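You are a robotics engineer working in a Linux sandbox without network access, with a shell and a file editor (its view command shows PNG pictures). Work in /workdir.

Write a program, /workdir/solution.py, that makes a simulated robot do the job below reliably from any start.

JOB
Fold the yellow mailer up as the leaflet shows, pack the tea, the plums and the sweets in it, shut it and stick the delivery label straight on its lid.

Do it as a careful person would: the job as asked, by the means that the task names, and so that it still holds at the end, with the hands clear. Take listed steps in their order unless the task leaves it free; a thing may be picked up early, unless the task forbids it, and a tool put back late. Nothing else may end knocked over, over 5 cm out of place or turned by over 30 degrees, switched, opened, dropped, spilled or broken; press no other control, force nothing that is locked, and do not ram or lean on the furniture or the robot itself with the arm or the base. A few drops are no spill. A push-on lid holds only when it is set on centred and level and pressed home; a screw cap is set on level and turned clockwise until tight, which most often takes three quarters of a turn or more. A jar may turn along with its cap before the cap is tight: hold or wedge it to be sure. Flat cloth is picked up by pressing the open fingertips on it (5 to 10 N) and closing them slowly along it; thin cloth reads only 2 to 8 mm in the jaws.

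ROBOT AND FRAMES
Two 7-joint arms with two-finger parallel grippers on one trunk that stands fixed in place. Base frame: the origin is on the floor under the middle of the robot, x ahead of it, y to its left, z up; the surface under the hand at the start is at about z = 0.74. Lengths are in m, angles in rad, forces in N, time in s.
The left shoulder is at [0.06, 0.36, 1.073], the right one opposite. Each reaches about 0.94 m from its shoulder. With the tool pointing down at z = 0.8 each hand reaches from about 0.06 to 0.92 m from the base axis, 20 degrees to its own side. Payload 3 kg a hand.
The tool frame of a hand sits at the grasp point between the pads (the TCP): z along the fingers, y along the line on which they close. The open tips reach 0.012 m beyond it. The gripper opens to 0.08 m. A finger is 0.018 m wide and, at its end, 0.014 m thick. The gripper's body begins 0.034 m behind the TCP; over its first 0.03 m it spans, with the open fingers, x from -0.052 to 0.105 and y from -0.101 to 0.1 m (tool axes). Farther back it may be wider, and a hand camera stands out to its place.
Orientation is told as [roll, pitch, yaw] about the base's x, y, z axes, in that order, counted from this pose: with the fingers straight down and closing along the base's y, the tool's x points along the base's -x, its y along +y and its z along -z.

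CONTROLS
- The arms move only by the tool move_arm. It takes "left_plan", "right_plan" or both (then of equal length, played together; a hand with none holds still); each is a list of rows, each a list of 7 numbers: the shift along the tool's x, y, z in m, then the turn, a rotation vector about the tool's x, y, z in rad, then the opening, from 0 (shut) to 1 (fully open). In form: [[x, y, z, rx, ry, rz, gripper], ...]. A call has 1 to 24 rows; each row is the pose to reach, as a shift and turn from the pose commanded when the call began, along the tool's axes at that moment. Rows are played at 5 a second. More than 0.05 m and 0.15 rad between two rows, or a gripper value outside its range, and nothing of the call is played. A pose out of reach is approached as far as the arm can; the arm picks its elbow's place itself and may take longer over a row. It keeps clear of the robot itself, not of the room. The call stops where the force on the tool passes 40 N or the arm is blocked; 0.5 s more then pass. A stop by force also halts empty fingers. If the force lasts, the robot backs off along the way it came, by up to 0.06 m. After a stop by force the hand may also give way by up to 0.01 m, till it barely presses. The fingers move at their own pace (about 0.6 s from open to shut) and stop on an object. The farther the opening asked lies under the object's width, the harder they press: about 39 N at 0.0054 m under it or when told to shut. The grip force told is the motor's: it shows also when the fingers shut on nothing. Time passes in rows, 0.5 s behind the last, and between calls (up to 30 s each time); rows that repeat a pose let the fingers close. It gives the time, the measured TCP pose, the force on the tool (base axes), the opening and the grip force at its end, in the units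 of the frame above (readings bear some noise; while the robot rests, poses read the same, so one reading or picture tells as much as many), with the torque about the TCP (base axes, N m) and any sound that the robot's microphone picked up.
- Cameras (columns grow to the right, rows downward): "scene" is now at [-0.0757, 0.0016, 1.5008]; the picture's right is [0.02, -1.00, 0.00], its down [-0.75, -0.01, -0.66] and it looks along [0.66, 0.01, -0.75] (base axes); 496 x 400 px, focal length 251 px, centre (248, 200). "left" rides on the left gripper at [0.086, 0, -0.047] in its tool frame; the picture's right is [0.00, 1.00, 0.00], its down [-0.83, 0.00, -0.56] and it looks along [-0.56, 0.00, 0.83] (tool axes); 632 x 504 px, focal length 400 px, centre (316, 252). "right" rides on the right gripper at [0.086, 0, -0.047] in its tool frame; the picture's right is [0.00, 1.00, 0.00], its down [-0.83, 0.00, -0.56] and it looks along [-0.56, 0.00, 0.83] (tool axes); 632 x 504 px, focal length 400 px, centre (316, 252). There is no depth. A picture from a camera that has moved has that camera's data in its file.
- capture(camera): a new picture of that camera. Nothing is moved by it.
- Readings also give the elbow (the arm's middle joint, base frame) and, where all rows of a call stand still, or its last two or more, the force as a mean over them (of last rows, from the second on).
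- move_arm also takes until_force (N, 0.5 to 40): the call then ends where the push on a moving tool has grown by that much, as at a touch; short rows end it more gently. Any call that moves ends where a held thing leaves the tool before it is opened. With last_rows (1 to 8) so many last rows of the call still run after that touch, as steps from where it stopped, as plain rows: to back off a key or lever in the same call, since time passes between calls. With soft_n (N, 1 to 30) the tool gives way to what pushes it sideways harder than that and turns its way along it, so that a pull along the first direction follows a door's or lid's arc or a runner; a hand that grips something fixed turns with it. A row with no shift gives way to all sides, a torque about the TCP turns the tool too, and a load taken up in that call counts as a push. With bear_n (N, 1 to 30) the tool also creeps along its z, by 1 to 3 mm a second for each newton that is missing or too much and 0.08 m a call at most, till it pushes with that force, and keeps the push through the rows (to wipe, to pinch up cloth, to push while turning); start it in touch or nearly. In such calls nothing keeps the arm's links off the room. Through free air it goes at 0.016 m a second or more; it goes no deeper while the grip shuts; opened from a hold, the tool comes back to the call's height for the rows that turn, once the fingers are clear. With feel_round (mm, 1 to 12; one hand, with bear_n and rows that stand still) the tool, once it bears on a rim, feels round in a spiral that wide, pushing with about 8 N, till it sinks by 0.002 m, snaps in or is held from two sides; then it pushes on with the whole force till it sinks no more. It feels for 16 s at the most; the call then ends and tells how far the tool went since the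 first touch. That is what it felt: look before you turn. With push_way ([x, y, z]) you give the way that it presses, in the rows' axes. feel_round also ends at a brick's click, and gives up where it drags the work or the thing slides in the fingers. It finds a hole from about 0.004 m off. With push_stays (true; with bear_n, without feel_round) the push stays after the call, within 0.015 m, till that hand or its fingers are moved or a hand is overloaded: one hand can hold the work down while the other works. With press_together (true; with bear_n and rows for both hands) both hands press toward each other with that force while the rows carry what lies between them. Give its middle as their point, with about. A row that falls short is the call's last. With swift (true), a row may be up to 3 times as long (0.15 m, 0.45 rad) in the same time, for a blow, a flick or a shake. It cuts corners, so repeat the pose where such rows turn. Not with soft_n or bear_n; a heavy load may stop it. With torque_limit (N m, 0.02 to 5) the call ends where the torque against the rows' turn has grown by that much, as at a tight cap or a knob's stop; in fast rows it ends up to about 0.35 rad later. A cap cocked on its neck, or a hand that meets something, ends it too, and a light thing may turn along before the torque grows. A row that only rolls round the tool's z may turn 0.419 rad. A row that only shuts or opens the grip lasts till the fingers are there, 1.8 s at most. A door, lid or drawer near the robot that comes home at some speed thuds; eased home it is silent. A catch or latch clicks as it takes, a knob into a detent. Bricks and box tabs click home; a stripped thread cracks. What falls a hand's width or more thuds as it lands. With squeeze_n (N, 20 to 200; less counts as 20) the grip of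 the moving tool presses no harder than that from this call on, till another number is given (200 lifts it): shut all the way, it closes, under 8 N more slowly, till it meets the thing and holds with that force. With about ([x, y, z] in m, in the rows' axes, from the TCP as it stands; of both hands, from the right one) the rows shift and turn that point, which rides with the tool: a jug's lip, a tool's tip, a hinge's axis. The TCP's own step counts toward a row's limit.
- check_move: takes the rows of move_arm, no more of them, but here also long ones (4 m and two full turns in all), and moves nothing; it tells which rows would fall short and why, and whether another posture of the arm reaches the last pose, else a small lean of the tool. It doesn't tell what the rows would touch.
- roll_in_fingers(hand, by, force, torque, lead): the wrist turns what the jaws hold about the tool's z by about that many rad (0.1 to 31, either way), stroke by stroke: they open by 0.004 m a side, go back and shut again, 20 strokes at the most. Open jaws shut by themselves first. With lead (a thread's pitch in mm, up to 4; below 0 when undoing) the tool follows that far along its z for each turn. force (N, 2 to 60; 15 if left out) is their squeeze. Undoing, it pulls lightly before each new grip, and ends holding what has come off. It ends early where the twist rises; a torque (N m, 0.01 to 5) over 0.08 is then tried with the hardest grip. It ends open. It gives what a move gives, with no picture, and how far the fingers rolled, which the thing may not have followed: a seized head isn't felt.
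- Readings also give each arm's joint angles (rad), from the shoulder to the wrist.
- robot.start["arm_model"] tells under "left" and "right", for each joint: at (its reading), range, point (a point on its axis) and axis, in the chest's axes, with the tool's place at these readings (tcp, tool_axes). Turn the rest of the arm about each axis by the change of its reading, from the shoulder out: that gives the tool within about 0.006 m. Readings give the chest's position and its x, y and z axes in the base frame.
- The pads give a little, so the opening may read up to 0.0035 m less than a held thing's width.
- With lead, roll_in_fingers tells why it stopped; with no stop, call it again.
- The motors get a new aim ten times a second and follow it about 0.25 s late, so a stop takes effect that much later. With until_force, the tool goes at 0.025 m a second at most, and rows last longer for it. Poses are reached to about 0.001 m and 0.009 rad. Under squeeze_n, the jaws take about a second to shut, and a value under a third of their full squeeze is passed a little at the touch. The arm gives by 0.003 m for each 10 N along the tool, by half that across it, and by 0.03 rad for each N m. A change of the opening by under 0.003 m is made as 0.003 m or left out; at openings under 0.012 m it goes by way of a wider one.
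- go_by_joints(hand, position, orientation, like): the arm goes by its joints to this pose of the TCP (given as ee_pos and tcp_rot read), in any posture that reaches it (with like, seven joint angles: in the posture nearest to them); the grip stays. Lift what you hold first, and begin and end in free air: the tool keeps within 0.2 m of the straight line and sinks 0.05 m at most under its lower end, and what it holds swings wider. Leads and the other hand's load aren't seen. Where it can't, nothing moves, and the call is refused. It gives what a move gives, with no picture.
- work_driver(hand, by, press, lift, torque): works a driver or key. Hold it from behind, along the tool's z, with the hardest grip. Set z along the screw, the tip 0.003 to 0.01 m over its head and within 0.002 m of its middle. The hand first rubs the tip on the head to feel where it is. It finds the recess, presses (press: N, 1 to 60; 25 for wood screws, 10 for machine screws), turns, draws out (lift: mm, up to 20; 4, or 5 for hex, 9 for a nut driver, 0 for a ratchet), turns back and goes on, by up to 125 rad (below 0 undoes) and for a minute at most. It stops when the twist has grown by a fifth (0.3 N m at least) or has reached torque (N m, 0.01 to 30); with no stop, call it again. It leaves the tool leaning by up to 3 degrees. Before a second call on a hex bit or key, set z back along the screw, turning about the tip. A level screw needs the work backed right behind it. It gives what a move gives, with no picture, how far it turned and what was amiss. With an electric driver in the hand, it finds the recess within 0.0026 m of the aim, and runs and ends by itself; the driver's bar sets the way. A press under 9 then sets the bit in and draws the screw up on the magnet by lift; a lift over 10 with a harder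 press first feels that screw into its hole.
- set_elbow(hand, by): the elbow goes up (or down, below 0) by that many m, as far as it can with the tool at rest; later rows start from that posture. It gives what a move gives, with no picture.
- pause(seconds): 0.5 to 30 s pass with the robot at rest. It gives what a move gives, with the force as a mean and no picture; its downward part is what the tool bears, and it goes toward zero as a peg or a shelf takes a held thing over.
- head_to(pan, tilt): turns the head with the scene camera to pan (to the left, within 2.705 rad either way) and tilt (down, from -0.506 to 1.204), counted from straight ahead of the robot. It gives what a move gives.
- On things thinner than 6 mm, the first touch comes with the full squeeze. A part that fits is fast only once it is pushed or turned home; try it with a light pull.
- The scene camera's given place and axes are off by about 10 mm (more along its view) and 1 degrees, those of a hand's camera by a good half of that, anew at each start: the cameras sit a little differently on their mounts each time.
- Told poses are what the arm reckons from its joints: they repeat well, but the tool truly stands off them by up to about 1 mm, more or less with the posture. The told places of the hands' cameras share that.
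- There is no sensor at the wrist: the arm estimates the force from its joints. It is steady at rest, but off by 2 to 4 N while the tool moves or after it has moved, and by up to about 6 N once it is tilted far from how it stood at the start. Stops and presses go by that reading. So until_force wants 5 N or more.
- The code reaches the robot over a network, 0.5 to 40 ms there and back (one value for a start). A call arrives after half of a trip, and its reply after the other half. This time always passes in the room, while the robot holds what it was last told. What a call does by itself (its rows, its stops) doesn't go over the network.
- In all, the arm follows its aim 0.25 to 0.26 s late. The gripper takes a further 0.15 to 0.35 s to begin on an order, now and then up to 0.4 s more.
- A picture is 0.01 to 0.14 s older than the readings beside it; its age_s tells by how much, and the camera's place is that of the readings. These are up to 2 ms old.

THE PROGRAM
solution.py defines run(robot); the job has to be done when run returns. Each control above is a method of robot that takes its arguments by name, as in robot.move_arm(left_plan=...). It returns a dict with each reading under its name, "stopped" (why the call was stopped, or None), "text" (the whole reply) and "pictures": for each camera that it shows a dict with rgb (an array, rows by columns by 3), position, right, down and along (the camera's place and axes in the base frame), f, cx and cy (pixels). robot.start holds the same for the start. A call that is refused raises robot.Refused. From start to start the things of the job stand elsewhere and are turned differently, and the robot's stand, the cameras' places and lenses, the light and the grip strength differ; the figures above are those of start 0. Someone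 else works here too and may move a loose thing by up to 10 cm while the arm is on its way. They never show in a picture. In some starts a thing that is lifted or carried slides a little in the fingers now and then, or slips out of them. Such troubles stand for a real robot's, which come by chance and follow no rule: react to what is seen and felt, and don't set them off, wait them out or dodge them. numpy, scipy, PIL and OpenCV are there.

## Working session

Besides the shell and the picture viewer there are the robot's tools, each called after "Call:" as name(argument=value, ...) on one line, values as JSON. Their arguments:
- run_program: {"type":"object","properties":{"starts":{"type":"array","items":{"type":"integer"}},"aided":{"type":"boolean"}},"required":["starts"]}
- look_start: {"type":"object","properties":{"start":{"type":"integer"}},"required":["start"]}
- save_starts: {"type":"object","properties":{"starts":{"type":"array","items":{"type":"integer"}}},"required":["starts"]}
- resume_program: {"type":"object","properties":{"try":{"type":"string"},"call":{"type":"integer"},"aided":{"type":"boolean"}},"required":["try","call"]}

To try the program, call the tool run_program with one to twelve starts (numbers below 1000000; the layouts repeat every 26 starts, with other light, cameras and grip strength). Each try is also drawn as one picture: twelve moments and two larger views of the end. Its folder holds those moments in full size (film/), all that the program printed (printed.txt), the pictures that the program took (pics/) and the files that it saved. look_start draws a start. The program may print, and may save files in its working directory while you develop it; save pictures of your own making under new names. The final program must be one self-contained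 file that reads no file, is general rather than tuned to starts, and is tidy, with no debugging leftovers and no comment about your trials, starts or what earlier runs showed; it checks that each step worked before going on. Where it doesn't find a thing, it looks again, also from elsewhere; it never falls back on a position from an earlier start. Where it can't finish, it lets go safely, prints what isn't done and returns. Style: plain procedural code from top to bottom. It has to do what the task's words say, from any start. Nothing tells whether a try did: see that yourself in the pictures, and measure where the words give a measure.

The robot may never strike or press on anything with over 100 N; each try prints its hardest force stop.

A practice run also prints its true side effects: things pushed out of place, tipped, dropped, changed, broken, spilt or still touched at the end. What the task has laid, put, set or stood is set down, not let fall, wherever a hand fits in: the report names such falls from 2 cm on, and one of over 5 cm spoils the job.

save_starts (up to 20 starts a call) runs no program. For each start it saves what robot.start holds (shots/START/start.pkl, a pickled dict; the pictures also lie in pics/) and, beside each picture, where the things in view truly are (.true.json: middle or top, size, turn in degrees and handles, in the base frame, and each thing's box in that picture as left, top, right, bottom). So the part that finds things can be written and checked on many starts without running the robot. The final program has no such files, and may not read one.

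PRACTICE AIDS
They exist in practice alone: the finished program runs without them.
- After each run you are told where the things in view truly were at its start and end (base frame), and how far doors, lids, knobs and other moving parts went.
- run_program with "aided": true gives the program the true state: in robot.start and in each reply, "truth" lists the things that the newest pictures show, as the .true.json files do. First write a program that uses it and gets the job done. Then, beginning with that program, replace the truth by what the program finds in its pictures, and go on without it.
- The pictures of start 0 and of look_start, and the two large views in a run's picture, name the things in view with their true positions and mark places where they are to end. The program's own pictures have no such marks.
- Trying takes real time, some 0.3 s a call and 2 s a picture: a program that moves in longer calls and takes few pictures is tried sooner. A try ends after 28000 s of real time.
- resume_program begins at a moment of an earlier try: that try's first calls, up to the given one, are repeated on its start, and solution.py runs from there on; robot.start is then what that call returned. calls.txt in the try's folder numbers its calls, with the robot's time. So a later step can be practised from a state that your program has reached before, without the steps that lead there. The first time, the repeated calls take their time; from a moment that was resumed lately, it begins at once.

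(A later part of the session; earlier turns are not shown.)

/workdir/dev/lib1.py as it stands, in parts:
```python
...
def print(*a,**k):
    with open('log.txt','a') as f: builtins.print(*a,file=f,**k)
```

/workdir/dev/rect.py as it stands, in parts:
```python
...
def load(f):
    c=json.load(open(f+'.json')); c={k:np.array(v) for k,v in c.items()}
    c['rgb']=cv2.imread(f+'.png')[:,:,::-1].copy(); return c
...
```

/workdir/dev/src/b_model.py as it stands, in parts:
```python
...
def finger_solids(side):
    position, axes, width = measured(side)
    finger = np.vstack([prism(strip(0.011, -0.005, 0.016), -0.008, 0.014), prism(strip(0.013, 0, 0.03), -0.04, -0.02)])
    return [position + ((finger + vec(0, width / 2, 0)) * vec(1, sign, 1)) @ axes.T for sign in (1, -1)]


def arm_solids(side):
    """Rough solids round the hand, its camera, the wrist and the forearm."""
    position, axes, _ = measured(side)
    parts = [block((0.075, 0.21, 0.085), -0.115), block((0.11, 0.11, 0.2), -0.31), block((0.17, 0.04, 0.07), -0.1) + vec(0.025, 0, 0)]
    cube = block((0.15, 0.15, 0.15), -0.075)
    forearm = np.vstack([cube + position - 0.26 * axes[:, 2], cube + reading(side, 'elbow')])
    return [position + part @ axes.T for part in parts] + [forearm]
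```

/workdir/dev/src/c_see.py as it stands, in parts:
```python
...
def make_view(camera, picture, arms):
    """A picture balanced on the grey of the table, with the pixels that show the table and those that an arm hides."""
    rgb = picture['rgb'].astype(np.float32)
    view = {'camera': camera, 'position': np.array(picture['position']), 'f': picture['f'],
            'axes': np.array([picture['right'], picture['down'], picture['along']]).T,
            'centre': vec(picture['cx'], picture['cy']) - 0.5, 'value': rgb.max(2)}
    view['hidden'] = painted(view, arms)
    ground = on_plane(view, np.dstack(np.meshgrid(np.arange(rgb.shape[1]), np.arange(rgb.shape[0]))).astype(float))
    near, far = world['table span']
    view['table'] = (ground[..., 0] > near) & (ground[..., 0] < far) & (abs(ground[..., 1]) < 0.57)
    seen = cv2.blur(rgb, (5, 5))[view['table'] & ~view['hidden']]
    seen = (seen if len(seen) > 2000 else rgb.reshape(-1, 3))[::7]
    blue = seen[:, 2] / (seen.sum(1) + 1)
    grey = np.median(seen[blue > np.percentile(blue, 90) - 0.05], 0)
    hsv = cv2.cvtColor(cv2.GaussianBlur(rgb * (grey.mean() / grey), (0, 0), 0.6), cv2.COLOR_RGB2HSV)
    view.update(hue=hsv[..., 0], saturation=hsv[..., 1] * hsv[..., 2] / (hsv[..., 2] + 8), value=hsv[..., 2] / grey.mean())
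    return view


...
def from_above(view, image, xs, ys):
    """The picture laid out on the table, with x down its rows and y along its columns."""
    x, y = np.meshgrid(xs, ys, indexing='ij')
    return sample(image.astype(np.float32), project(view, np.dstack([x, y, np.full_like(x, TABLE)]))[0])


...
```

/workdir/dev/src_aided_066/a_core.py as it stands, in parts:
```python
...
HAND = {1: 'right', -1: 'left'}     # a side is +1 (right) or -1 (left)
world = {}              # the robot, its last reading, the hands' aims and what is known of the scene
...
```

```bash
cd /workdir && cat dev/r1.py dev/r2.py dev/r3.py dev/t_start.py
```

```text
def s_walls():
    P['quiet'] = 1
    move_both({s: [pose_at(s, (0.24, -0.04, 0.16), about_z(-90 * DEG - world['mailer'][2]) @ tool_axes(0), 0)] for s in HAND})
    straighten()
    far = 1 if world['mailer'][1] > 0 else -1
    move_both({far: [pose_at(far, (0.08, -0.04, 0.12), tool_axes(0), FULL)], -far: [pose_at(-far, (0.15, 0.06, 0.12), tool_axes(-90), FULL)]})
    crease_walls(far)
    pinch_front_wall(far, 74, 0.075)
    lift_off(-far, 0.1); park(-far)
    slide_mailer(far, vec(0.48, -0.10, -90 * DEG))
    press_flap(-far)
    let_go(far); park(far)
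    sweep_wing(far, 22, 130, 12)
def s_ears1():
    far = -1
    move(far, pose_at(far, (0.22, 0.06, 0.12), tool_axes(0, (30, 0)), FULL))
    fold_ear(far, 1, 72)
    fold_ear(far, -1, 72)
    park(far); lift_off(-far); press_flap(far); park(-far)
def s_ears2():
    far = 1
    move(far, pose_at(far, (0.22, 0.06, 0.12), tool_axes(0, (30, 0)), FULL))
    fold_ear(far, 1, 72)
    fold_ear(far, -1, 72)
    park(far); lift_off(-far); park(-far)
def s_flap1():
    P['quiet'] = 0
    pinch_front_wall(-1, 72)
    raise_side_wall(1, 0.2275)
    let_go(-1); park(-1); park(1)
def s_roll1():
    P['quiet'] = 1; draw_walls_upright(-1); P['quiet'] = 0; note('B'); P['handcam'] = 1
    roll_side_wall(1)
def s_free1():
    P['handcam'] = 0
    lift_off(-1, 0.04); move(-1, ear_hold_pose(-1, 0.12, 0.05, 0.16), pose_at(-1, (0.22, -0.03, 0.15), tool_axes(-90, (30, 0)), 0.05)); park(-1)
def s_flap2():
    pinch_front_wall(1, 88, 0.065)
    note('pinched')
    raise_side_wall(-1, 0.0995)
def s_roll2():
    P['handcam'] = 1
    roll_side_wall(-1)
    P['handcam'] = 0
    let_go(1, 0.03); park(1); park(-1)
STAGES = [s_walls, s_ears1, s_ears2, s_flap1, s_roll1, s_free1, s_flap2, s_roll2]
FIRST, LAST, CALL0 = 0, 8, 0
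def run(robot):
    dev_init(robot, CALL0); true_frame()
    try:
        for f in STAGES[FIRST:LAST]:
            f(); full('END ' + f.__name__)
    except Failed as e:
        log('FAILED', e); full('fail')
def cartons():
    for n in CARTONS:
        if n in TRUE:
            t = TRUE[n]; log('   ', n, np.round(in_mailer(t['centre']) * 1000), round(t['yaw'] - world['mailer'][2] / DEG), t['tilt'])
def s_pack():
    P['quiet'] = 1
    for name, x in [('tea', -0.039), ('plums', 0.041), ('sweets', 0.002)]:
        if name == 'sweets': spread_cartons()
        true_frame()
        t = TRUE[name]
        pick_carton(name, vec(*t['centre'][:2], (t['yaw'] + 90) * DEG))
        put_carton(name, x, 0.029 * (name == 'sweets'))
        pass
    move(-1, aloft(aim(-1))); park(-1); true_frame(); cartons()
def s_roll2():
    P['quiet'] = 1
    roll_side_wall(-1)
    P['quiet'] = 0
    let_go(1, 0.03); park(1); park(-1)
def s_wing1():
    hold_ridge(-1); note('held')
    move(1, pose_at(1, (0.24, 0.0, 0.15), tool_axes(-90, (40, 0)), 0.04))
    fold_wing(1)
def s_wing2():
    move(1, ridge_pose(1, 0.2, 0.11)); leave_ridge(-1)
    hold_ridge(1); note('held')
    fold_wing(-1)
def s_tuck():
    move(-1, pose_at(-1, (0.24, 0.0, 0.15), tool_axes(-90, (40, 0)), 0.04), pose_at(-1, (0.24, 0.0, 0.24), tool_axes(0), 0.04))
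    crease_tuck(-1)
def s_shut():
    P['quiet'] = 0
    shut_lid(-1)
    leave_ridge(1); park(-1)
def lab(tag):
    for cam in ('left',): take_truth(world['robot'].capture(camera=cam))
    t = TRUE['delivery label']; log('   ', tag, np.round(in_mailer(t['centre']) * 1000), t['yaw'], t['tilt'], t['size'], t['foot_top_z'], 'F', np.round(reading(1, 'force')), reading(1, 'opening'), world['heard'])
def s_label():
    global note
    P['quiet'] = 0
    park(1); take_truth(world['robot'].capture(camera='right')); true_frame()
    t = TRUE['delivery label']; place = vec(*t['centre'][:2], t['yaw'] * DEG)
    keep = world['mailer']; world['mailer'] = place
    move(-1, pose_at(-1, (0.16, 0, 0.2), tool_axes(180, (60, 0)), FULL), pose_at(-1, (0.16, 0, 0.085), tool_axes(180, (70, 0)), FULL))
    note = lambda tag, side=None: lab(tag)
    take_label(place)
    world['mailer'] = keep
    move(-1, pose_at(-1, (0.13, 0, 0.2), tool_axes(180, (60, 0)), FULL), pose_at(-1, (0.13, 0, 0.085), tool_axes(180, (70, 0)), FULL))
    spot = vec(*in_base((LABEL_X, 0.002, 0))[:2], keep[2])
    move(1, label_pose(spot, -0.027, 0.19, 0), label_pose(spot, -0.02, 0.125, 0), step=0.02)
    lab('over')
    for y, z in [(-0.016, 0.04), (-0.022, 0.025), (-0.026, 0.0135)]:
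        move(1, label_pose(spot, y, LID_TOP + z, 0), step=0.003); lab('z %s' % z)
    move(1, label_pose(spot, -0.026, LID_TOP + 0.02, 0.012), label_pose(spot, -0.026, LID_TOP + 0.02, 0.012), step=0.003); lab('open')
    move(1, label_pose(spot, -0.046, LID_TOP + 0.02, 0.012), step=0.003); lab('back 20')
    move(1, label_pose(spot, -0.076, LID_TOP + 0.03, 0.012), step=0.005); lab('back 50')
STAGES = [s_roll2, s_pack, s_wing1, s_wing2, s_tuck, s_shut, s_label]
FIRST, LAST, CALL0 = 6, 7, 397
def run(robot):
    dev_init(robot, CALL0); true_frame()
    try:
        for f in STAGES[FIRST:LAST]:
            f(); full('END ' + f.__name__)
    except Failed as e:
        log('FAILED', e); full('fail')
def lab(tag):
    for cam in ('left',): take_truth(world['robot'].capture(camera=cam))
    t = TRUE['delivery label']; log('   ', tag, np.round(in_mailer(t['centre']) * 1000), t['yaw'], t['tilt'], t['size'], t['foot_top_z'], 'F', np.round(reading(1, 'force')), reading(1, 'opening'), world['heard'])
def run(robot):
    global note
    dev_init(robot, 0); true_frame()
    try:
        park(1); take_truth(world['robot'].capture(camera='right')); true_frame()
        t = TRUE['delivery label']; place = vec(*t['centre'][:2], t['yaw'] * DEG)
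        world['mailer'] = place
        move(1, label_pose(place, -0.07, 0.2, 0.03))
        move(-1, pose_at(-1, (0.2, 0, 0.22), tool_axes(-90, (30, 0)), FULL), pose_at(-1, (0.12, 0, 0.075), tool_axes(180, (72, 0)), FULL))
        note = lambda tag, side=None: lab(tag)
        take_label(place)
        spot = vec(*in_base((0, 0.055, 0))[:2], place[2]); top = 0.075
        move(1, label_pose(spot, -0.02, top + 0.06, 0), step=0.02)
        lab('over')
        for y, z in [(-0.016, 0.04), (-0.022, 0.025), (-0.026, 0.0135)]:
            move(1, label_pose(spot, y, top + z, 0), step=0.003); lab('z %s' % z)
        move(1, label_pose(spot, -0.026, top + 0.02, 0.012), label_pose(spot, -0.026, top + 0.02, 0.012), step=0.003); lab('open')
        move(1, label_pose(spot, -0.046, top + 0.02, 0.012), step=0.003); lab('back 20')
        move(1, label_pose(spot, -0.076, top + 0.03, 0.012), step=0.005); lab('back 50')
    except Failed as e:
        log('FAILED', e); full('fail')
import glob,pickle,json,time,numpy as np
for f in sorted(glob.glob('/workdir/dev/src/*.py')): exec(compile(open(f).read(),f,'exec'))
L=json.load(open('/workdir/dev/layouts.json'))
for s in range(26):
    st=pickle.load(open(f'/workdir/shots/{s}/start.pkl','rb')); t0=time.time()
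    world.update(reading=st,mounts={c:np.zeros(6) for c in CAMERAS}); world['table span']=(0.4,0.75)
    arms=[x for side in HAND for x in finger_solids(side)+arm_solids(side)]
    v=make_view('scene',st['pictures']['scene'],arms)
    e=find_table_edge(v); world['table span']=(e,e+0.5)
    v=make_view('scene',st['pictures']['scene'],arms)
    g=find_blank([v]); t1=time.time()
    r,c=fit_outline([v],[colour_map(v,'mailer')],mailer_solids,g,{'x':0.02,'y':0.02,'yaw':5,('scene',2):0.02})
    m=L[str(s)]['m']
    print(s,'edge %.0f'%((e-L[str(s)]['edge'])*1000),'coarse',np.round([(g['x']-m[0])*1000,(g['y']-m[1])*1000,wrap(g['yaw']-m[2],360)]),'fine',np.round([(r['x']-m[0])*1000,(r['y']-m[1])*1000,wrap(r['yaw']-m[2],360)],1),c.ravel(),'%.1f %.1fs'%(t1-t0,time.time()-t1))
```

View /workdir/start0/pics/000_scene.png

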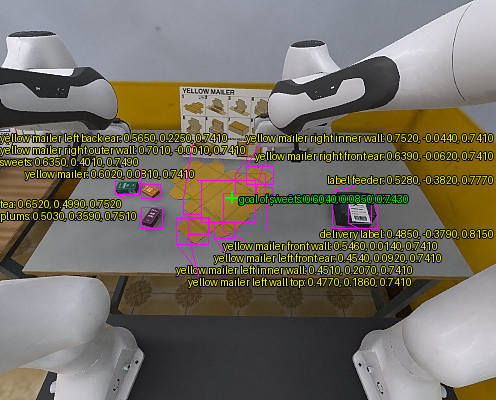

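```bash
cd /workdir && python3 -c "
import json
L=json.load(open('dev/layouts.json'))
for k,v in L.items(): print(k, {a:(b if not isinstance(b,list) else [round(x,2) if i<2 else round(x) for i,x in enumerate(b)]) for a,b in v.items()})
" | sed "s/'//g"; cat dev/clear.py dev/ik.py dev/arm.py dev/mont.py; nproc; free -g
```

```text
0 {edge: 0.285, m: [0.6, 0.08, -40], tea: [0.65, 0.5, 5], plums: [0.5, 0.36, -106], sweets: [0.64, 0.4, -31], label: [0.48, -0.38, -95], feeder: [0.53, -0.38, -95], leaf: None}
1 {edge: 0.33499999999999996, m: [0.48, -0.0, -68], tea: [0.78, 0.22, 145], plums: [0.68, 0.2, 94], sweets: [0.59, 0.32, 145], label: [0.66, -0.42, -76], feeder: [0.71, -0.41, -76], leaf: None}
2 {edge: 0.33499999999999996, m: [0.53, -0.04, -104], tea: [0.73, 0.33, -66], plums: [0.5, 0.24, 81], sweets: [0.59, 0.35, -41], label: [0.68, -0.31, -88], feeder: [0.73, -0.31, -88], leaf: None}
3 {edge: 0.235, m: [0.38, 0.12, -122], tea: [0.57, 0.54, 124], plums: [0.31, 0.34, 44], sweets: [0.43, 0.41, 96], label: [0.41, -0.3, -99], feeder: None, leaf: [0.84, 0.01, -109]}
4 {edge: 0.285, m: [0.38, 0.14, -100], tea: [0.58, 0.48, 65], plums: [0.62, 0.3, -51], sweets: [0.44, 0.47, 31], label: [0.48, -0.21, -125], feeder: None, leaf: None}
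5 {edge: 0.385, m: [0.53, 0.04, -116], tea: [0.61, 0.46, 131], plums: [0.5, 0.32, -164], sweets: [0.67, 0.31, -138], label: [0.74, -0.33, -77], feeder: [0.78, -0.32, -77], leaf: None}
6 {edge: 0.285, m: [0.48, 0.1, -109], tea: [0.71, 0.45, 112], plums: [0.51, 0.38, 112], sweets: [0.68, 0.35, -43], label: [0.64, -0.24, -89], feeder: [0.68, -0.24, -89], leaf: [0.92, 0.06, -75]}
7 {edge: 0.285, m: [0.48, -0.07, -92], tea: [0.6, 0.19, 150], plums: [0.6, 0.3, 93], sweets: [0.43, 0.24, 127], label: [0.54, -0.5, -68], feeder: None, leaf: None}
8 {edge: 0.285, m: [0.39, -0.05, -86], tea: [0.55, 0.18, -66], plums: [0.53, 0.3, 154], sweets: [0.66, 0.2, -20], label: [0.51, -0.4, -69], feeder: [0.55, -0.39, -69], leaf: None}
9 {edge: 0.285, m: [0.38, 0.01, -92], tea: [0.65, 0.2, 146], plums: [0.49, 0.24, 18], sweets: [0.53, 0.38, -38], label: [0.58, -0.37, -106], feeder: [0.62, -0.38, -106], leaf: None}
10 {edge: 0.285, m: [0.54, 0.04, 131], tea: [0.68, 0.33, -56], plums: [0.46, 0.45, -52], sweets: [0.39, 0.31, -126], label: [0.49, -0.32, -120], feeder: [0.53, -0.34, -120], leaf: None}
11 {edge: 0.285, m: [0.48, 0.04, -5], tea: [0.61, 0.43, 107], plums: [0.43, 0.38, 36], sweets: [0.44, 0.48, -82], label: [0.47, -0.25, -98], feeder: None, leaf: [0.88, -0.03, -87]}
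12 {edge: 0.33499999999999996, m: [0.61, -0.05, 80], tea: [0.47, 0.28, -9], plums: [0.49, 0.19, 83], sweets: [0.59, 0.29, -129], label: [0.65, -0.34, -112], feeder: [0.69, -0.36, -112], leaf: None}
13 {edge: 0.285, m: [0.51, 0.08, -41], tea: [0.64, 0.42, 91], plums: [0.43, 0.46, -69], sweets: [0.72, 0.49, -166], label: [0.46, -0.32, -72], feeder: None, leaf: None}
14 {edge: 0.33499999999999996, m: [0.59, -0.0, -12], tea: [0.6, 0.34, 104], plums: [0.59, 0.43, -55], sweets: [0.4, 0.23, 57], label: [0.6, -0.35, -59], feeder: [0.64, -0.33, -59], leaf: None}
15 {edge: 0.33499999999999996, m: [0.61, -0.11, -44], tea: [0.73, 0.25, 62], plums: [0.5, 0.14, 53], sweets: [0.61, 0.18, -176], label: [0.46, -0.5, -68], feeder: [0.5, -0.48, -68], leaf: None}
16 {edge: 0.285, m: [0.4, 0.14, -110], tea: [0.56, 0.38, -129], plums: [0.49, 0.54, -101], sweets: [0.37, 0.37, -26], label: [0.54, -0.21, -123], feeder: None, leaf: None}
17 {edge: 0.235, m: [0.4, 0.15, -102], tea: [0.54, 0.49, -177], plums: [0.39, 0.51, 171], sweets: [0.64, 0.39, -130], label: [0.42, -0.1, -121], feeder: [0.46, -0.13, -121], leaf: None}
18 {edge: 0.235, m: [0.45, -0.09, -7], tea: [0.6, 0.25, -108], plums: [0.38, 0.44, -92], sweets: [0.31, 0.25, -113], label: [0.57, -0.34, -116], feeder: [0.61, -0.36, -116], leaf: None}
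19 {edge: 0.285, m: [0.47, -0.03, -21], tea: [0.75, 0.25, 4], plums: [0.49, 0.39, -47], sweets: [0.37, 0.36, -176], label: [0.54, -0.36, -75], feeder: None, leaf: [0.93, -0.04, -87]}
20 {edge: 0.385, m: [0.56, -0.14, 90], tea: [0.77, 0.11, -4], plums: [0.56, 0.33, 87], sweets: [0.52, 0.21, -122], label: [0.53, -0.47, -75], feeder: [0.57, -0.46, -75], leaf: None}
21 {edge: 0.285, m: [0.57, 0.15, 157], tea: [0.65, 0.35, -155], plums: [0.45, 0.43, -172], sweets: [0.64, 0.45, -1], label: [0.43, -0.32, -125], feeder: None, leaf: None}
22 {edge: 0.235, m: [0.46, 0.1, -97], tea: [0.63, 0.43, 60], plums: [0.32, 0.36, 56], sweets: [0.55, 0.55, 24], label: [0.54, -0.23, -77], feeder: None, leaf: None}
23 {edge: 0.33499999999999996, m: [0.54, 0.12, -74], tea: [0.6, 0.36, 102], plums: [0.54, 0.46, 142], sweets: [0.76, 0.51, -38], label: [0.69, -0.16, -58], feeder: None, leaf: None}
24 {edge: 0.385, m: [0.56, -0.16, 109], tea: [0.81, 0.34, 160], plums: [0.65, 0.2, 94], sweets: [0.63, 0.31, -113], label: [0.73, -0.41, -111], feeder: [0.78, -0.42, -111], leaf: None}
25 {edge: 0.235, m: [0.4, -0.03, -87], tea: [0.58, 0.19, 10], plums: [0.55, 0.41, 95], sweets: [0.43, 0.3, 4], label: [0.46, -0.39, -63], feeder: None, leaf: [0.83, -0.01, -71]}
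# offline clearance: exec the sources, sample hand + card surfaces
import numpy as np
from scipy.spatial import cKDTree
import cv2
G={}
import glob
for f in sorted(glob.glob('/workdir/dev/src/*.py')): exec(compile(open(f).read(),f,'exec'),G)
globals().update({k:v for k,v in G.items() if not k.startswith('__')})
world.update(mailer=vec(0,0,0),table=0.0)
def boxpts(x,y,z,d=0.004):
    ax=[np.linspace(a,b,max(2,int(abs(b-a)/d)+2)) for a,b in (x,y,z)]
    g=np.stack(np.meshgrid(*ax,indexing='ij'),-1); m=np.zeros(g.shape[:3],bool); m[[0,-1]]=m[:,[0,-1]]=m[:,:,[0,-1]]=True
    return g[m]
def cyl(r,z0,z1,d=0.005):
    a=np.arange(0,2*np.pi,d/r); return np.array([(r*np.cos(t),r*np.sin(t),z) for t in a for z in np.arange(z0,z1,d)])
body=boxpts((-0.03,0.03),(-0.102,0.102),(-0.11,-0.034)); body[:,0]*=np.interp(body[:,2],[-0.075,-0.034],[1,0.75])
cube=boxpts((-0.014,0.014),(-0.014,0.014),(-0.014,0.014))@turned([0,-34*DEG,0]).T+[0.091,0,-0.054]
stalk=np.array([vec(0.085,0,-0.066)+t*vec(-0.058,0,-0.028) for t in np.linspace(0,1,15)])
FIX={'body':body,'block':boxpts((-0.052,-0.03),(-0.018,0.018),(-0.081,-0.045)),'cam':np.vstack([cube,stalk]),'wrist':cyl(0.047,-0.26,-0.11)}
def hand_pts(pose):
    p,R,w=pose; parts=dict(FIX)
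    f=boxpts((-0.009,0.009),(0,0.014),(-0.034,0.012),0.003); f[:,1]+=np.interp(f[:,2],[-0.03,-0.006],[0.012,0])+w/2
    parts['f+']=f; parts['f-']=f*[1,-1,1]
    return {k:v@R.T+p for k,v in parts.items()}
_flat={}
for n,(par,c,o,poly) in PANELS.items():
    P=np.array(poly); lo,hi=P.min(0),P.max(0)
    g=np.stack(np.meshgrid(np.arange(lo[0],hi[0],0.003),np.arange(lo[1],hi[1],0.003)),-1).reshape(-1,2)
    g=[q for q in g if cv2.pointPolygonTest((P*1000).astype(np.float32),tuple(map(float,q*1000)),False)>=0]
    e=[a+(b-a)*t for a,b in zip(P,np.roll(P,-1,0)) for t in np.linspace(0,1,int(np.linalg.norm(b-a)/0.002)+2)]
    q=np.array(g+e); _flat[n]=np.c_[q,np.full(len(q),0.0015)]
def card_pts(A): return {n:_flat[n]@R.T+t for n,(R,t) in panel_places(A).items()}
def report(pose,A,other=None,lim=0.010,skip=()):
    H=hand_pts(pose); C=card_pts(A); out=[]
    if other is not None: C.update({'O'+k:v for k,v in hand_pts(other).items()})
    T={n:cKDTree(v) for n,v in C.items()}
    for k,v in H.items():
        if v[:,2].min()<lim and k[0]!='f': out.append(f'{k}/table {v[:,2].min()*1000:.0f}')
        for n,t in T.items():
            d=t.query(v,distance_upper_bound=lim+0.002)[0].min()-0.0015
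            if d<lim and (k[0],n) not in skip: out.append(f'{k}/{nm(n)} {d*1000:.0f}')
    return '; '.join(out)
import numpy as np
from scipy.optimize import least_squares
from scipy.spatial.transform import Rotation as Rot
import sys; sys.path.insert(0,'/workdir/dev')
from arm import fk, AM
def ik(side,pose,q0=None,swivel=0.0):
    """elbow-up IK (swivel>0: elbow outward). returns q, margin to limits, err"""
    h='right' if side>0 else 'left'; m=AM[h]; T0=np.array(m['tool_axes']).T; rg=np.array(m['range'])
    def f(q):
        P,A,t,R=fk(h,q); S,E,W=P[1],P[3],P[5]
        n=np.cross([0,0,1],W-S); n/=np.linalg.norm(n)
        return np.r_[(t-pose[0])*5,Rot.from_matrix(R@T0@pose[1].T).as_rotvec(),0.05*((E-S)@n+side*swivel)]
    best=None
    for j7 in ([0,-1.8,1.8] if q0 is None else [None]):
        q=np.array([side*0.7,-0.2,0,2.3,0,1.0,j7]) if q0 is None else q0
        r=least_squares(f,np.clip(q,rg[:,0]+1e-3,rg[:,1]-1e-3),bounds=(rg[:,0],rg[:,1]),max_nfev=40)
        if best is None or r.cost<best.cost-1e-9: best=r
        if best.cost<1e-8: break
    q=best.x; mg=np.minimum(q-rg[:,0],rg[:,1]-q)
    return q,mg,np.linalg.norm(best.fun[:6]),fk(h,q)[0]
import pickle,numpy as np
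from scipy.spatial.transform import Rotation as Rot
AM=pickle.load(open('/workdir/shots/7/start.pkl','rb'))['arm_model']
def fk(h,q):
    m=AM[h]; R=np.eye(3); t=np.zeros(3); P=[];A=[]
    for i in range(7):
        p=R@np.array(m['point'][i])+t; a=R@np.array(m['axis'][i]); a/=np.linalg.norm(a); P.append(p); A.append(a)
        T=Rot.from_rotvec(a*(q[i]-m['at'][i])).as_matrix(); R=T@R; t=T@(t-p)+p
    o=np.array([0,0,1.073])
    return np.array(P)+o,np.array(A),R@np.array(m['tcp'])+t+o,R
import sys,glob,os
from PIL import Image, ImageOps, ImageDraw
# usage: mont.py rundir cols scale [idx list / slice]
d=sys.argv[1]; cols=int(sys.argv[2]); sc=float(sys.argv[3])
if not os.path.isdir(d): d=sorted(glob.glob(f'/workdir/runs/{int(d):03d}_*'))[0]
fs=[f for f in sorted(glob.glob(d+'/pics/*.png'),key=lambda f:int(os.path.basename(f).split('_')[0])) if not os.path.basename(f).startswith('000_')]
print(len(fs),'pics')
if len(sys.argv)>4:
    sel=[]
    for a in sys.argv[4:]:
        if ':' in a: sel+=fs[slice(*[int(x) if x else None for x in a.split(':')])]
        else: sel.append(fs[int(a)])
    fs=sel
if not fs: sys.exit()
w,h=int(632*sc),int(504*sc)
W=Image.new('RGB',(w*cols,h*((len(fs)+cols-1)//cols)))
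for i,f in enumerate(fs):
    im=Image.open(f).convert('RGB')
    if 'scene' not in f: im=im.rotate(180)
    im=im.point(lambda v:int(255*(v/255)**0.7)).resize((w,h),Image.LANCZOS)
    ImageDraw.Draw(im).text((3,3),os.path.basename(f)[:-4],fill=(255,0,0))
    W.paste(im,((i%cols)*w,(i//cols)*h))
W.save('/workdir/m1.png')
2
               total        used        free      shared  buff/cache   available
Mem:               3           0           3           0           0           3
Swap:              0           0           0
```

```bash
cd /workdir && ls runs/060_start7 runs/060_start7/pics | head -150 | tr '\n' ' '; echo; cat runs/066_start7/printed.txt | tail -20 | cut -c1-250; grep -il "someone\|moved by\|slip" runs/*/printed.txt | head; ls runs | tr '\n' ' ' | cut -c1-3000; df -h /workdir | tail -1; du -sh runs
```

```text
runs/060_start7: calls.txt film film.png log.txt pics printed.txt solution.py  runs/060_start7/pics: 000_left.json 000_left.png 000_right.json 000_right.png 000_scene.json 000_scene.png 001_scene.json 001_scene.png 013_scene.json 013_scene.png 023_scene.json 023_scene.png 043_scene.json 043_scene.png 049_scene.json 049_scene.png 059_scene.json 059_scene.png 089_left.json 089_left.png 090_right.json 090_right.png 091_scene.json 091_scene.png 116_left.json 116_left.png 117_right.json 117_right.png 118_scene.json 118_scene.png 138_left.json 138_left.png 139_right.json 139_right.png 140_scene.json 140_scene.png 145_scene.json 145_scene.png 149_scene.json 149_scene.png 151_scene.json 151_scene.png 153_scene.json 153_scene.png 156_scene.json 156_scene.png 158_scene.json 158_scene.png 161_scene.json 161_scene.png 166_scene.json 166_scene.png 173_left.json 173_left.png 174_right.json 174_right.png 175_scene.json 175_scene.png 198_scene.json 198_scene.png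 200_right.json 200_right.png 202_right.json 202_right.png 204_right.json 204_right.png 206_right.json 206_right.png 208_right.json 208_right.png 210_right.json 210_right.png 220_right.json 220_right.png 223_right.json 223_right.png 227_right.json 227_right.png 230_right.json 230_right.png 234_right.json 234_right.png 235_left.json 235_left.png 236_right.json 236_right.png 237_scene.json 237_scene.png 242_left.json 242_left.png 243_right.json 243_right.png 244_scene.json 244_scene.png 248_scene.json 248_scene.png 250_scene.json 250_scene.png 254_scene.json 254_scene.png 256_scene.json 256_scene.png 258_scene.json 258_scene.png 261_scene.json 261_scene.png 263_scene.json 263_scene.png 266_scene.json 266_scene.png 271_scene.json 271_scene.png 272_left.json 272_left.png 273_right.json 273_right.png 274_scene.json 274_scene.png 276_left.json 276_left.png 278_left.json 278_left.png 280_left.json 280_left.png 282_left.json 282_left.png 284_left.json 284_left.png 287_left.json 287_left.png 295_left.json 295_left.png 298_left.json 298_left.png 301_left.json 301_left.png 308_left.json 308_left.png 309_right.json 309_right.png 
003_start6 004_start7 005_start7 006_start7 007_start7 008_start7 009_start7 009_start9 010_start7 011_start7 012_start7 013_start7 014_start7 015_start7 016_start7 017_start7 018_start7 019_start7 020_start7 021_start7 022_start7 023_start7 024_start7 025_start7 026_start7 027_start33 027_start59 027_start7 028_start2 028_start7 029_start2 029_start22 030_start7 031_start7 032_start7 033_start7 034_start7 035_start2 035_start22 036_start7 037_start13 037_start7 039_start111 039_start137 039_start33 039_start59 039_start7 039_start85 040_start111 040_start137 040_start33 040_start59 040_start7 040_start85 041_start13 041_start7 042_start33 042_start59 042_start7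 043_start13 043_start7 044_start13 044_start7 044_start9 045_start25 045_start9 046_start25 046_start8 047_start25 047_start8 048_start25 048_start7 049_start7 050_start33 050_start7 051_start7 052_start7 053_start7 054_start7 055_start7 056_start7 057_start7 058_start7 059_start7 060_start59 060_start7 060_start85 061_start7 062_start7 063_start7 064_start7 065_start7 066_start7 067_start7 068_start11 068_start23 
/dev/vda        252G  2.4G   79G   3% /
866M	runs
```

```bash
cd /workdir && cut -c1-200 runs/060_start7/log.txt | grep -E "END|rest|raised|creased" ; cat runs/060_start7/pics/010_*.json | head -c 900
```

```text
t162 c71 END s_walls: M[0.478, -0.099, 0.742]y-90t0 back=19 front=75 
t208 c94 END s_ears1: M[0.479, -0.099, 0.742]y-90t0 back=63 Lbe=82 Lfe=83 front=63 
t246 c113 END s_ears2: M[0.479, -0.099, 0.742]y-90t0 Rbe=82 back=63 Lbe=82 Lfe=83 Rfe=83 front=63 
t284 c139 flap rest: M[0.478, -0.099, 0.742]y-90t0 Lfe=83 front=72 Rinn=46 Rfe=83 Rout=38 Lbe=82 Rbe=82 | lF[-1, 1, 3]w3 rF[1, 0, -3]w30 
t299 c148 END s_flap1: M[0.478, -0.099, 0.741]y-90t0 Rbe=82 back=63 Rout=38 Rinn=46 Lbe=82 Lfe=83 Rfe=83 front=72 
t373 c206 END s_roll1: M[0.48, -0.101, 0.741]y-91t0 Rbe=90 back=86 Rout=90 Rinn=91 Lbe=83 Lfe=84 Rfe=90 front=91 Rtop=88 
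t382 c213 END s_free1: M[0.481, -0.103, 0.741]y-91t0 Rbe=90 back=88 Rout=90 Rinn=91 Lbe=83 Lfe=84 Rfe=90 front=90 Rtop=88 
t421 c240 flap rest: M[0.481, -0.103, 0.742]y-91t0 Rfe=90 Rinn=91 Rtop=88 Rout=90 front=88 Linn=47 Rbe=90 Lfe=84 Lout=39 | lF[0, -2, -2]w30 rF[0, 0, -1]w3 
t421 c243 END s_flap2: M[0.481, -0.103, 0.742]y-91t0 Rbe=90 back=88 Rout=90 Rinn=91 Linn=47 Lout=39 Lbe=82 Lfe=84 Rfe=90 front=88 Rtop=88 
t463 c278 END s_roll2: M[0.48, -0.102, 0.741]y-91t0 Rbe=90 back=88 Rout=90 Rinn=91 Linn=98 Ltop=82 Lout=90 Lbe=90 Lfe=90 Rfe=90 front=89 Rtop=88 cat: 'runs/060_start7/pics/010_*.json': No such file or directory
```

```bash
cd /workdir && python3 - <<'E'
from PIL import Image
d='runs/060_start7/pics/'
rows=[('138_left','139_right','140_scene'),('173_left','174_right','175_scene'),('242_left','243_right','244_scene')]
W=Image.new('RGB',(1500,1200))
for j,r in enumerate(rows):
    for i,n in enumerate(r):
        im=Image.open(d+n+'.png').convert('RGB')
        if 'scene' in n: im=im.crop((200,140,360,268))
        else: im=im.rotate(180)
        W.paste(im.resize((500,400),Image.LANCZOS),(i*500,j*400))
W.save('m1.png')
E
cat runs/060_start7/printed.txt | head; cat runs/060_start7/calls.txt | head -5
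```

```text
1 0.0 s capture
2 3.4 s move_arm
3 5.5 s move_arm
4 6.6 s move_arm
5 8.8 s move_arm
```

View /workdir/m1.png

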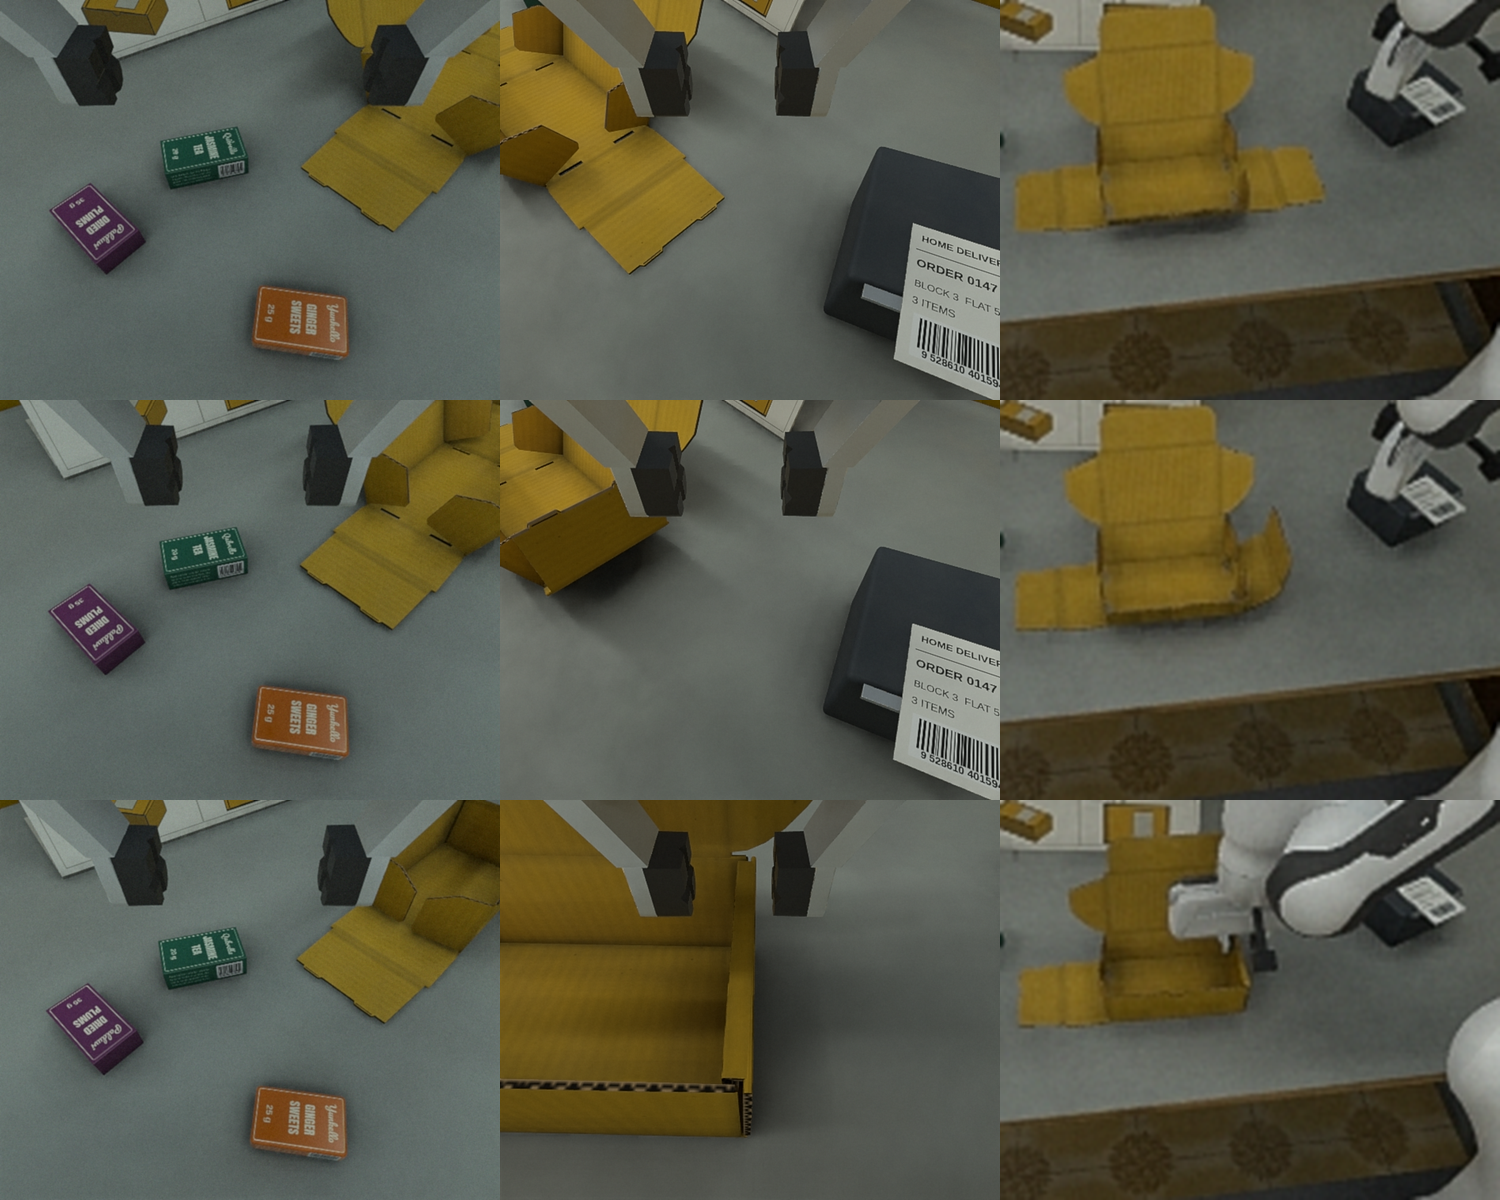

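```bash
cd /workdir
cat > /tmp/r1.py <<'E'
import glob,pickle,json,time,numpy as np
for f in sorted(glob.glob('/workdir/dev/src/*.py')): exec(compile(open(f).read(),f,'exec'))
L=json.load(open('/workdir/dev/layouts.json'))
tiles=[]
for s in [0,3,6,11,17,18,19,22,25,20,12,4]:
    st=pickle.load(open(f'/workdir/shots/{s}/start.pkl','rb'))
    world.update(reading=st,mounts={c:np.zeros(6) for c in CAMERAS}); e=L[str(s)]['edge']; world['table span']=(e,e+0.5)
    arms=[x for side in HAND for x in finger_solids(side)+arm_solids(side)]
    v=make_view('scene',st['pictures']['scene'],arms)
    xs=np.arange(1.2,0.15,-0.004); ys=np.arange(0.75,-0.75,-0.004)
    val=from_above(v,v['value'],xs,ys); sat=from_above(v,v['saturation'],xs,ys); hid=from_above(v,v['hidden'],xs,ys)>0.5
    im=np.clip(np.dstack([val,val,val])*120,0,255).astype(np.uint8)
    im[(val>1.25)&(sat<0.25)]=(0,0,255); im[(val<0.5)&(sat<0.4)]=(255,0,0); im[hid]//=3
    cv2.putText(im,str(s),(5,20),0,0.7,(0,255,0),2); tiles.append(im)
cv2.imwrite('/workdir/m1.png',np.vstack([np.hstack(tiles[i:i+4]) for i in (0,4,8)]))
E
python3 /tmp/r1.py
```

```text
(no output)
```

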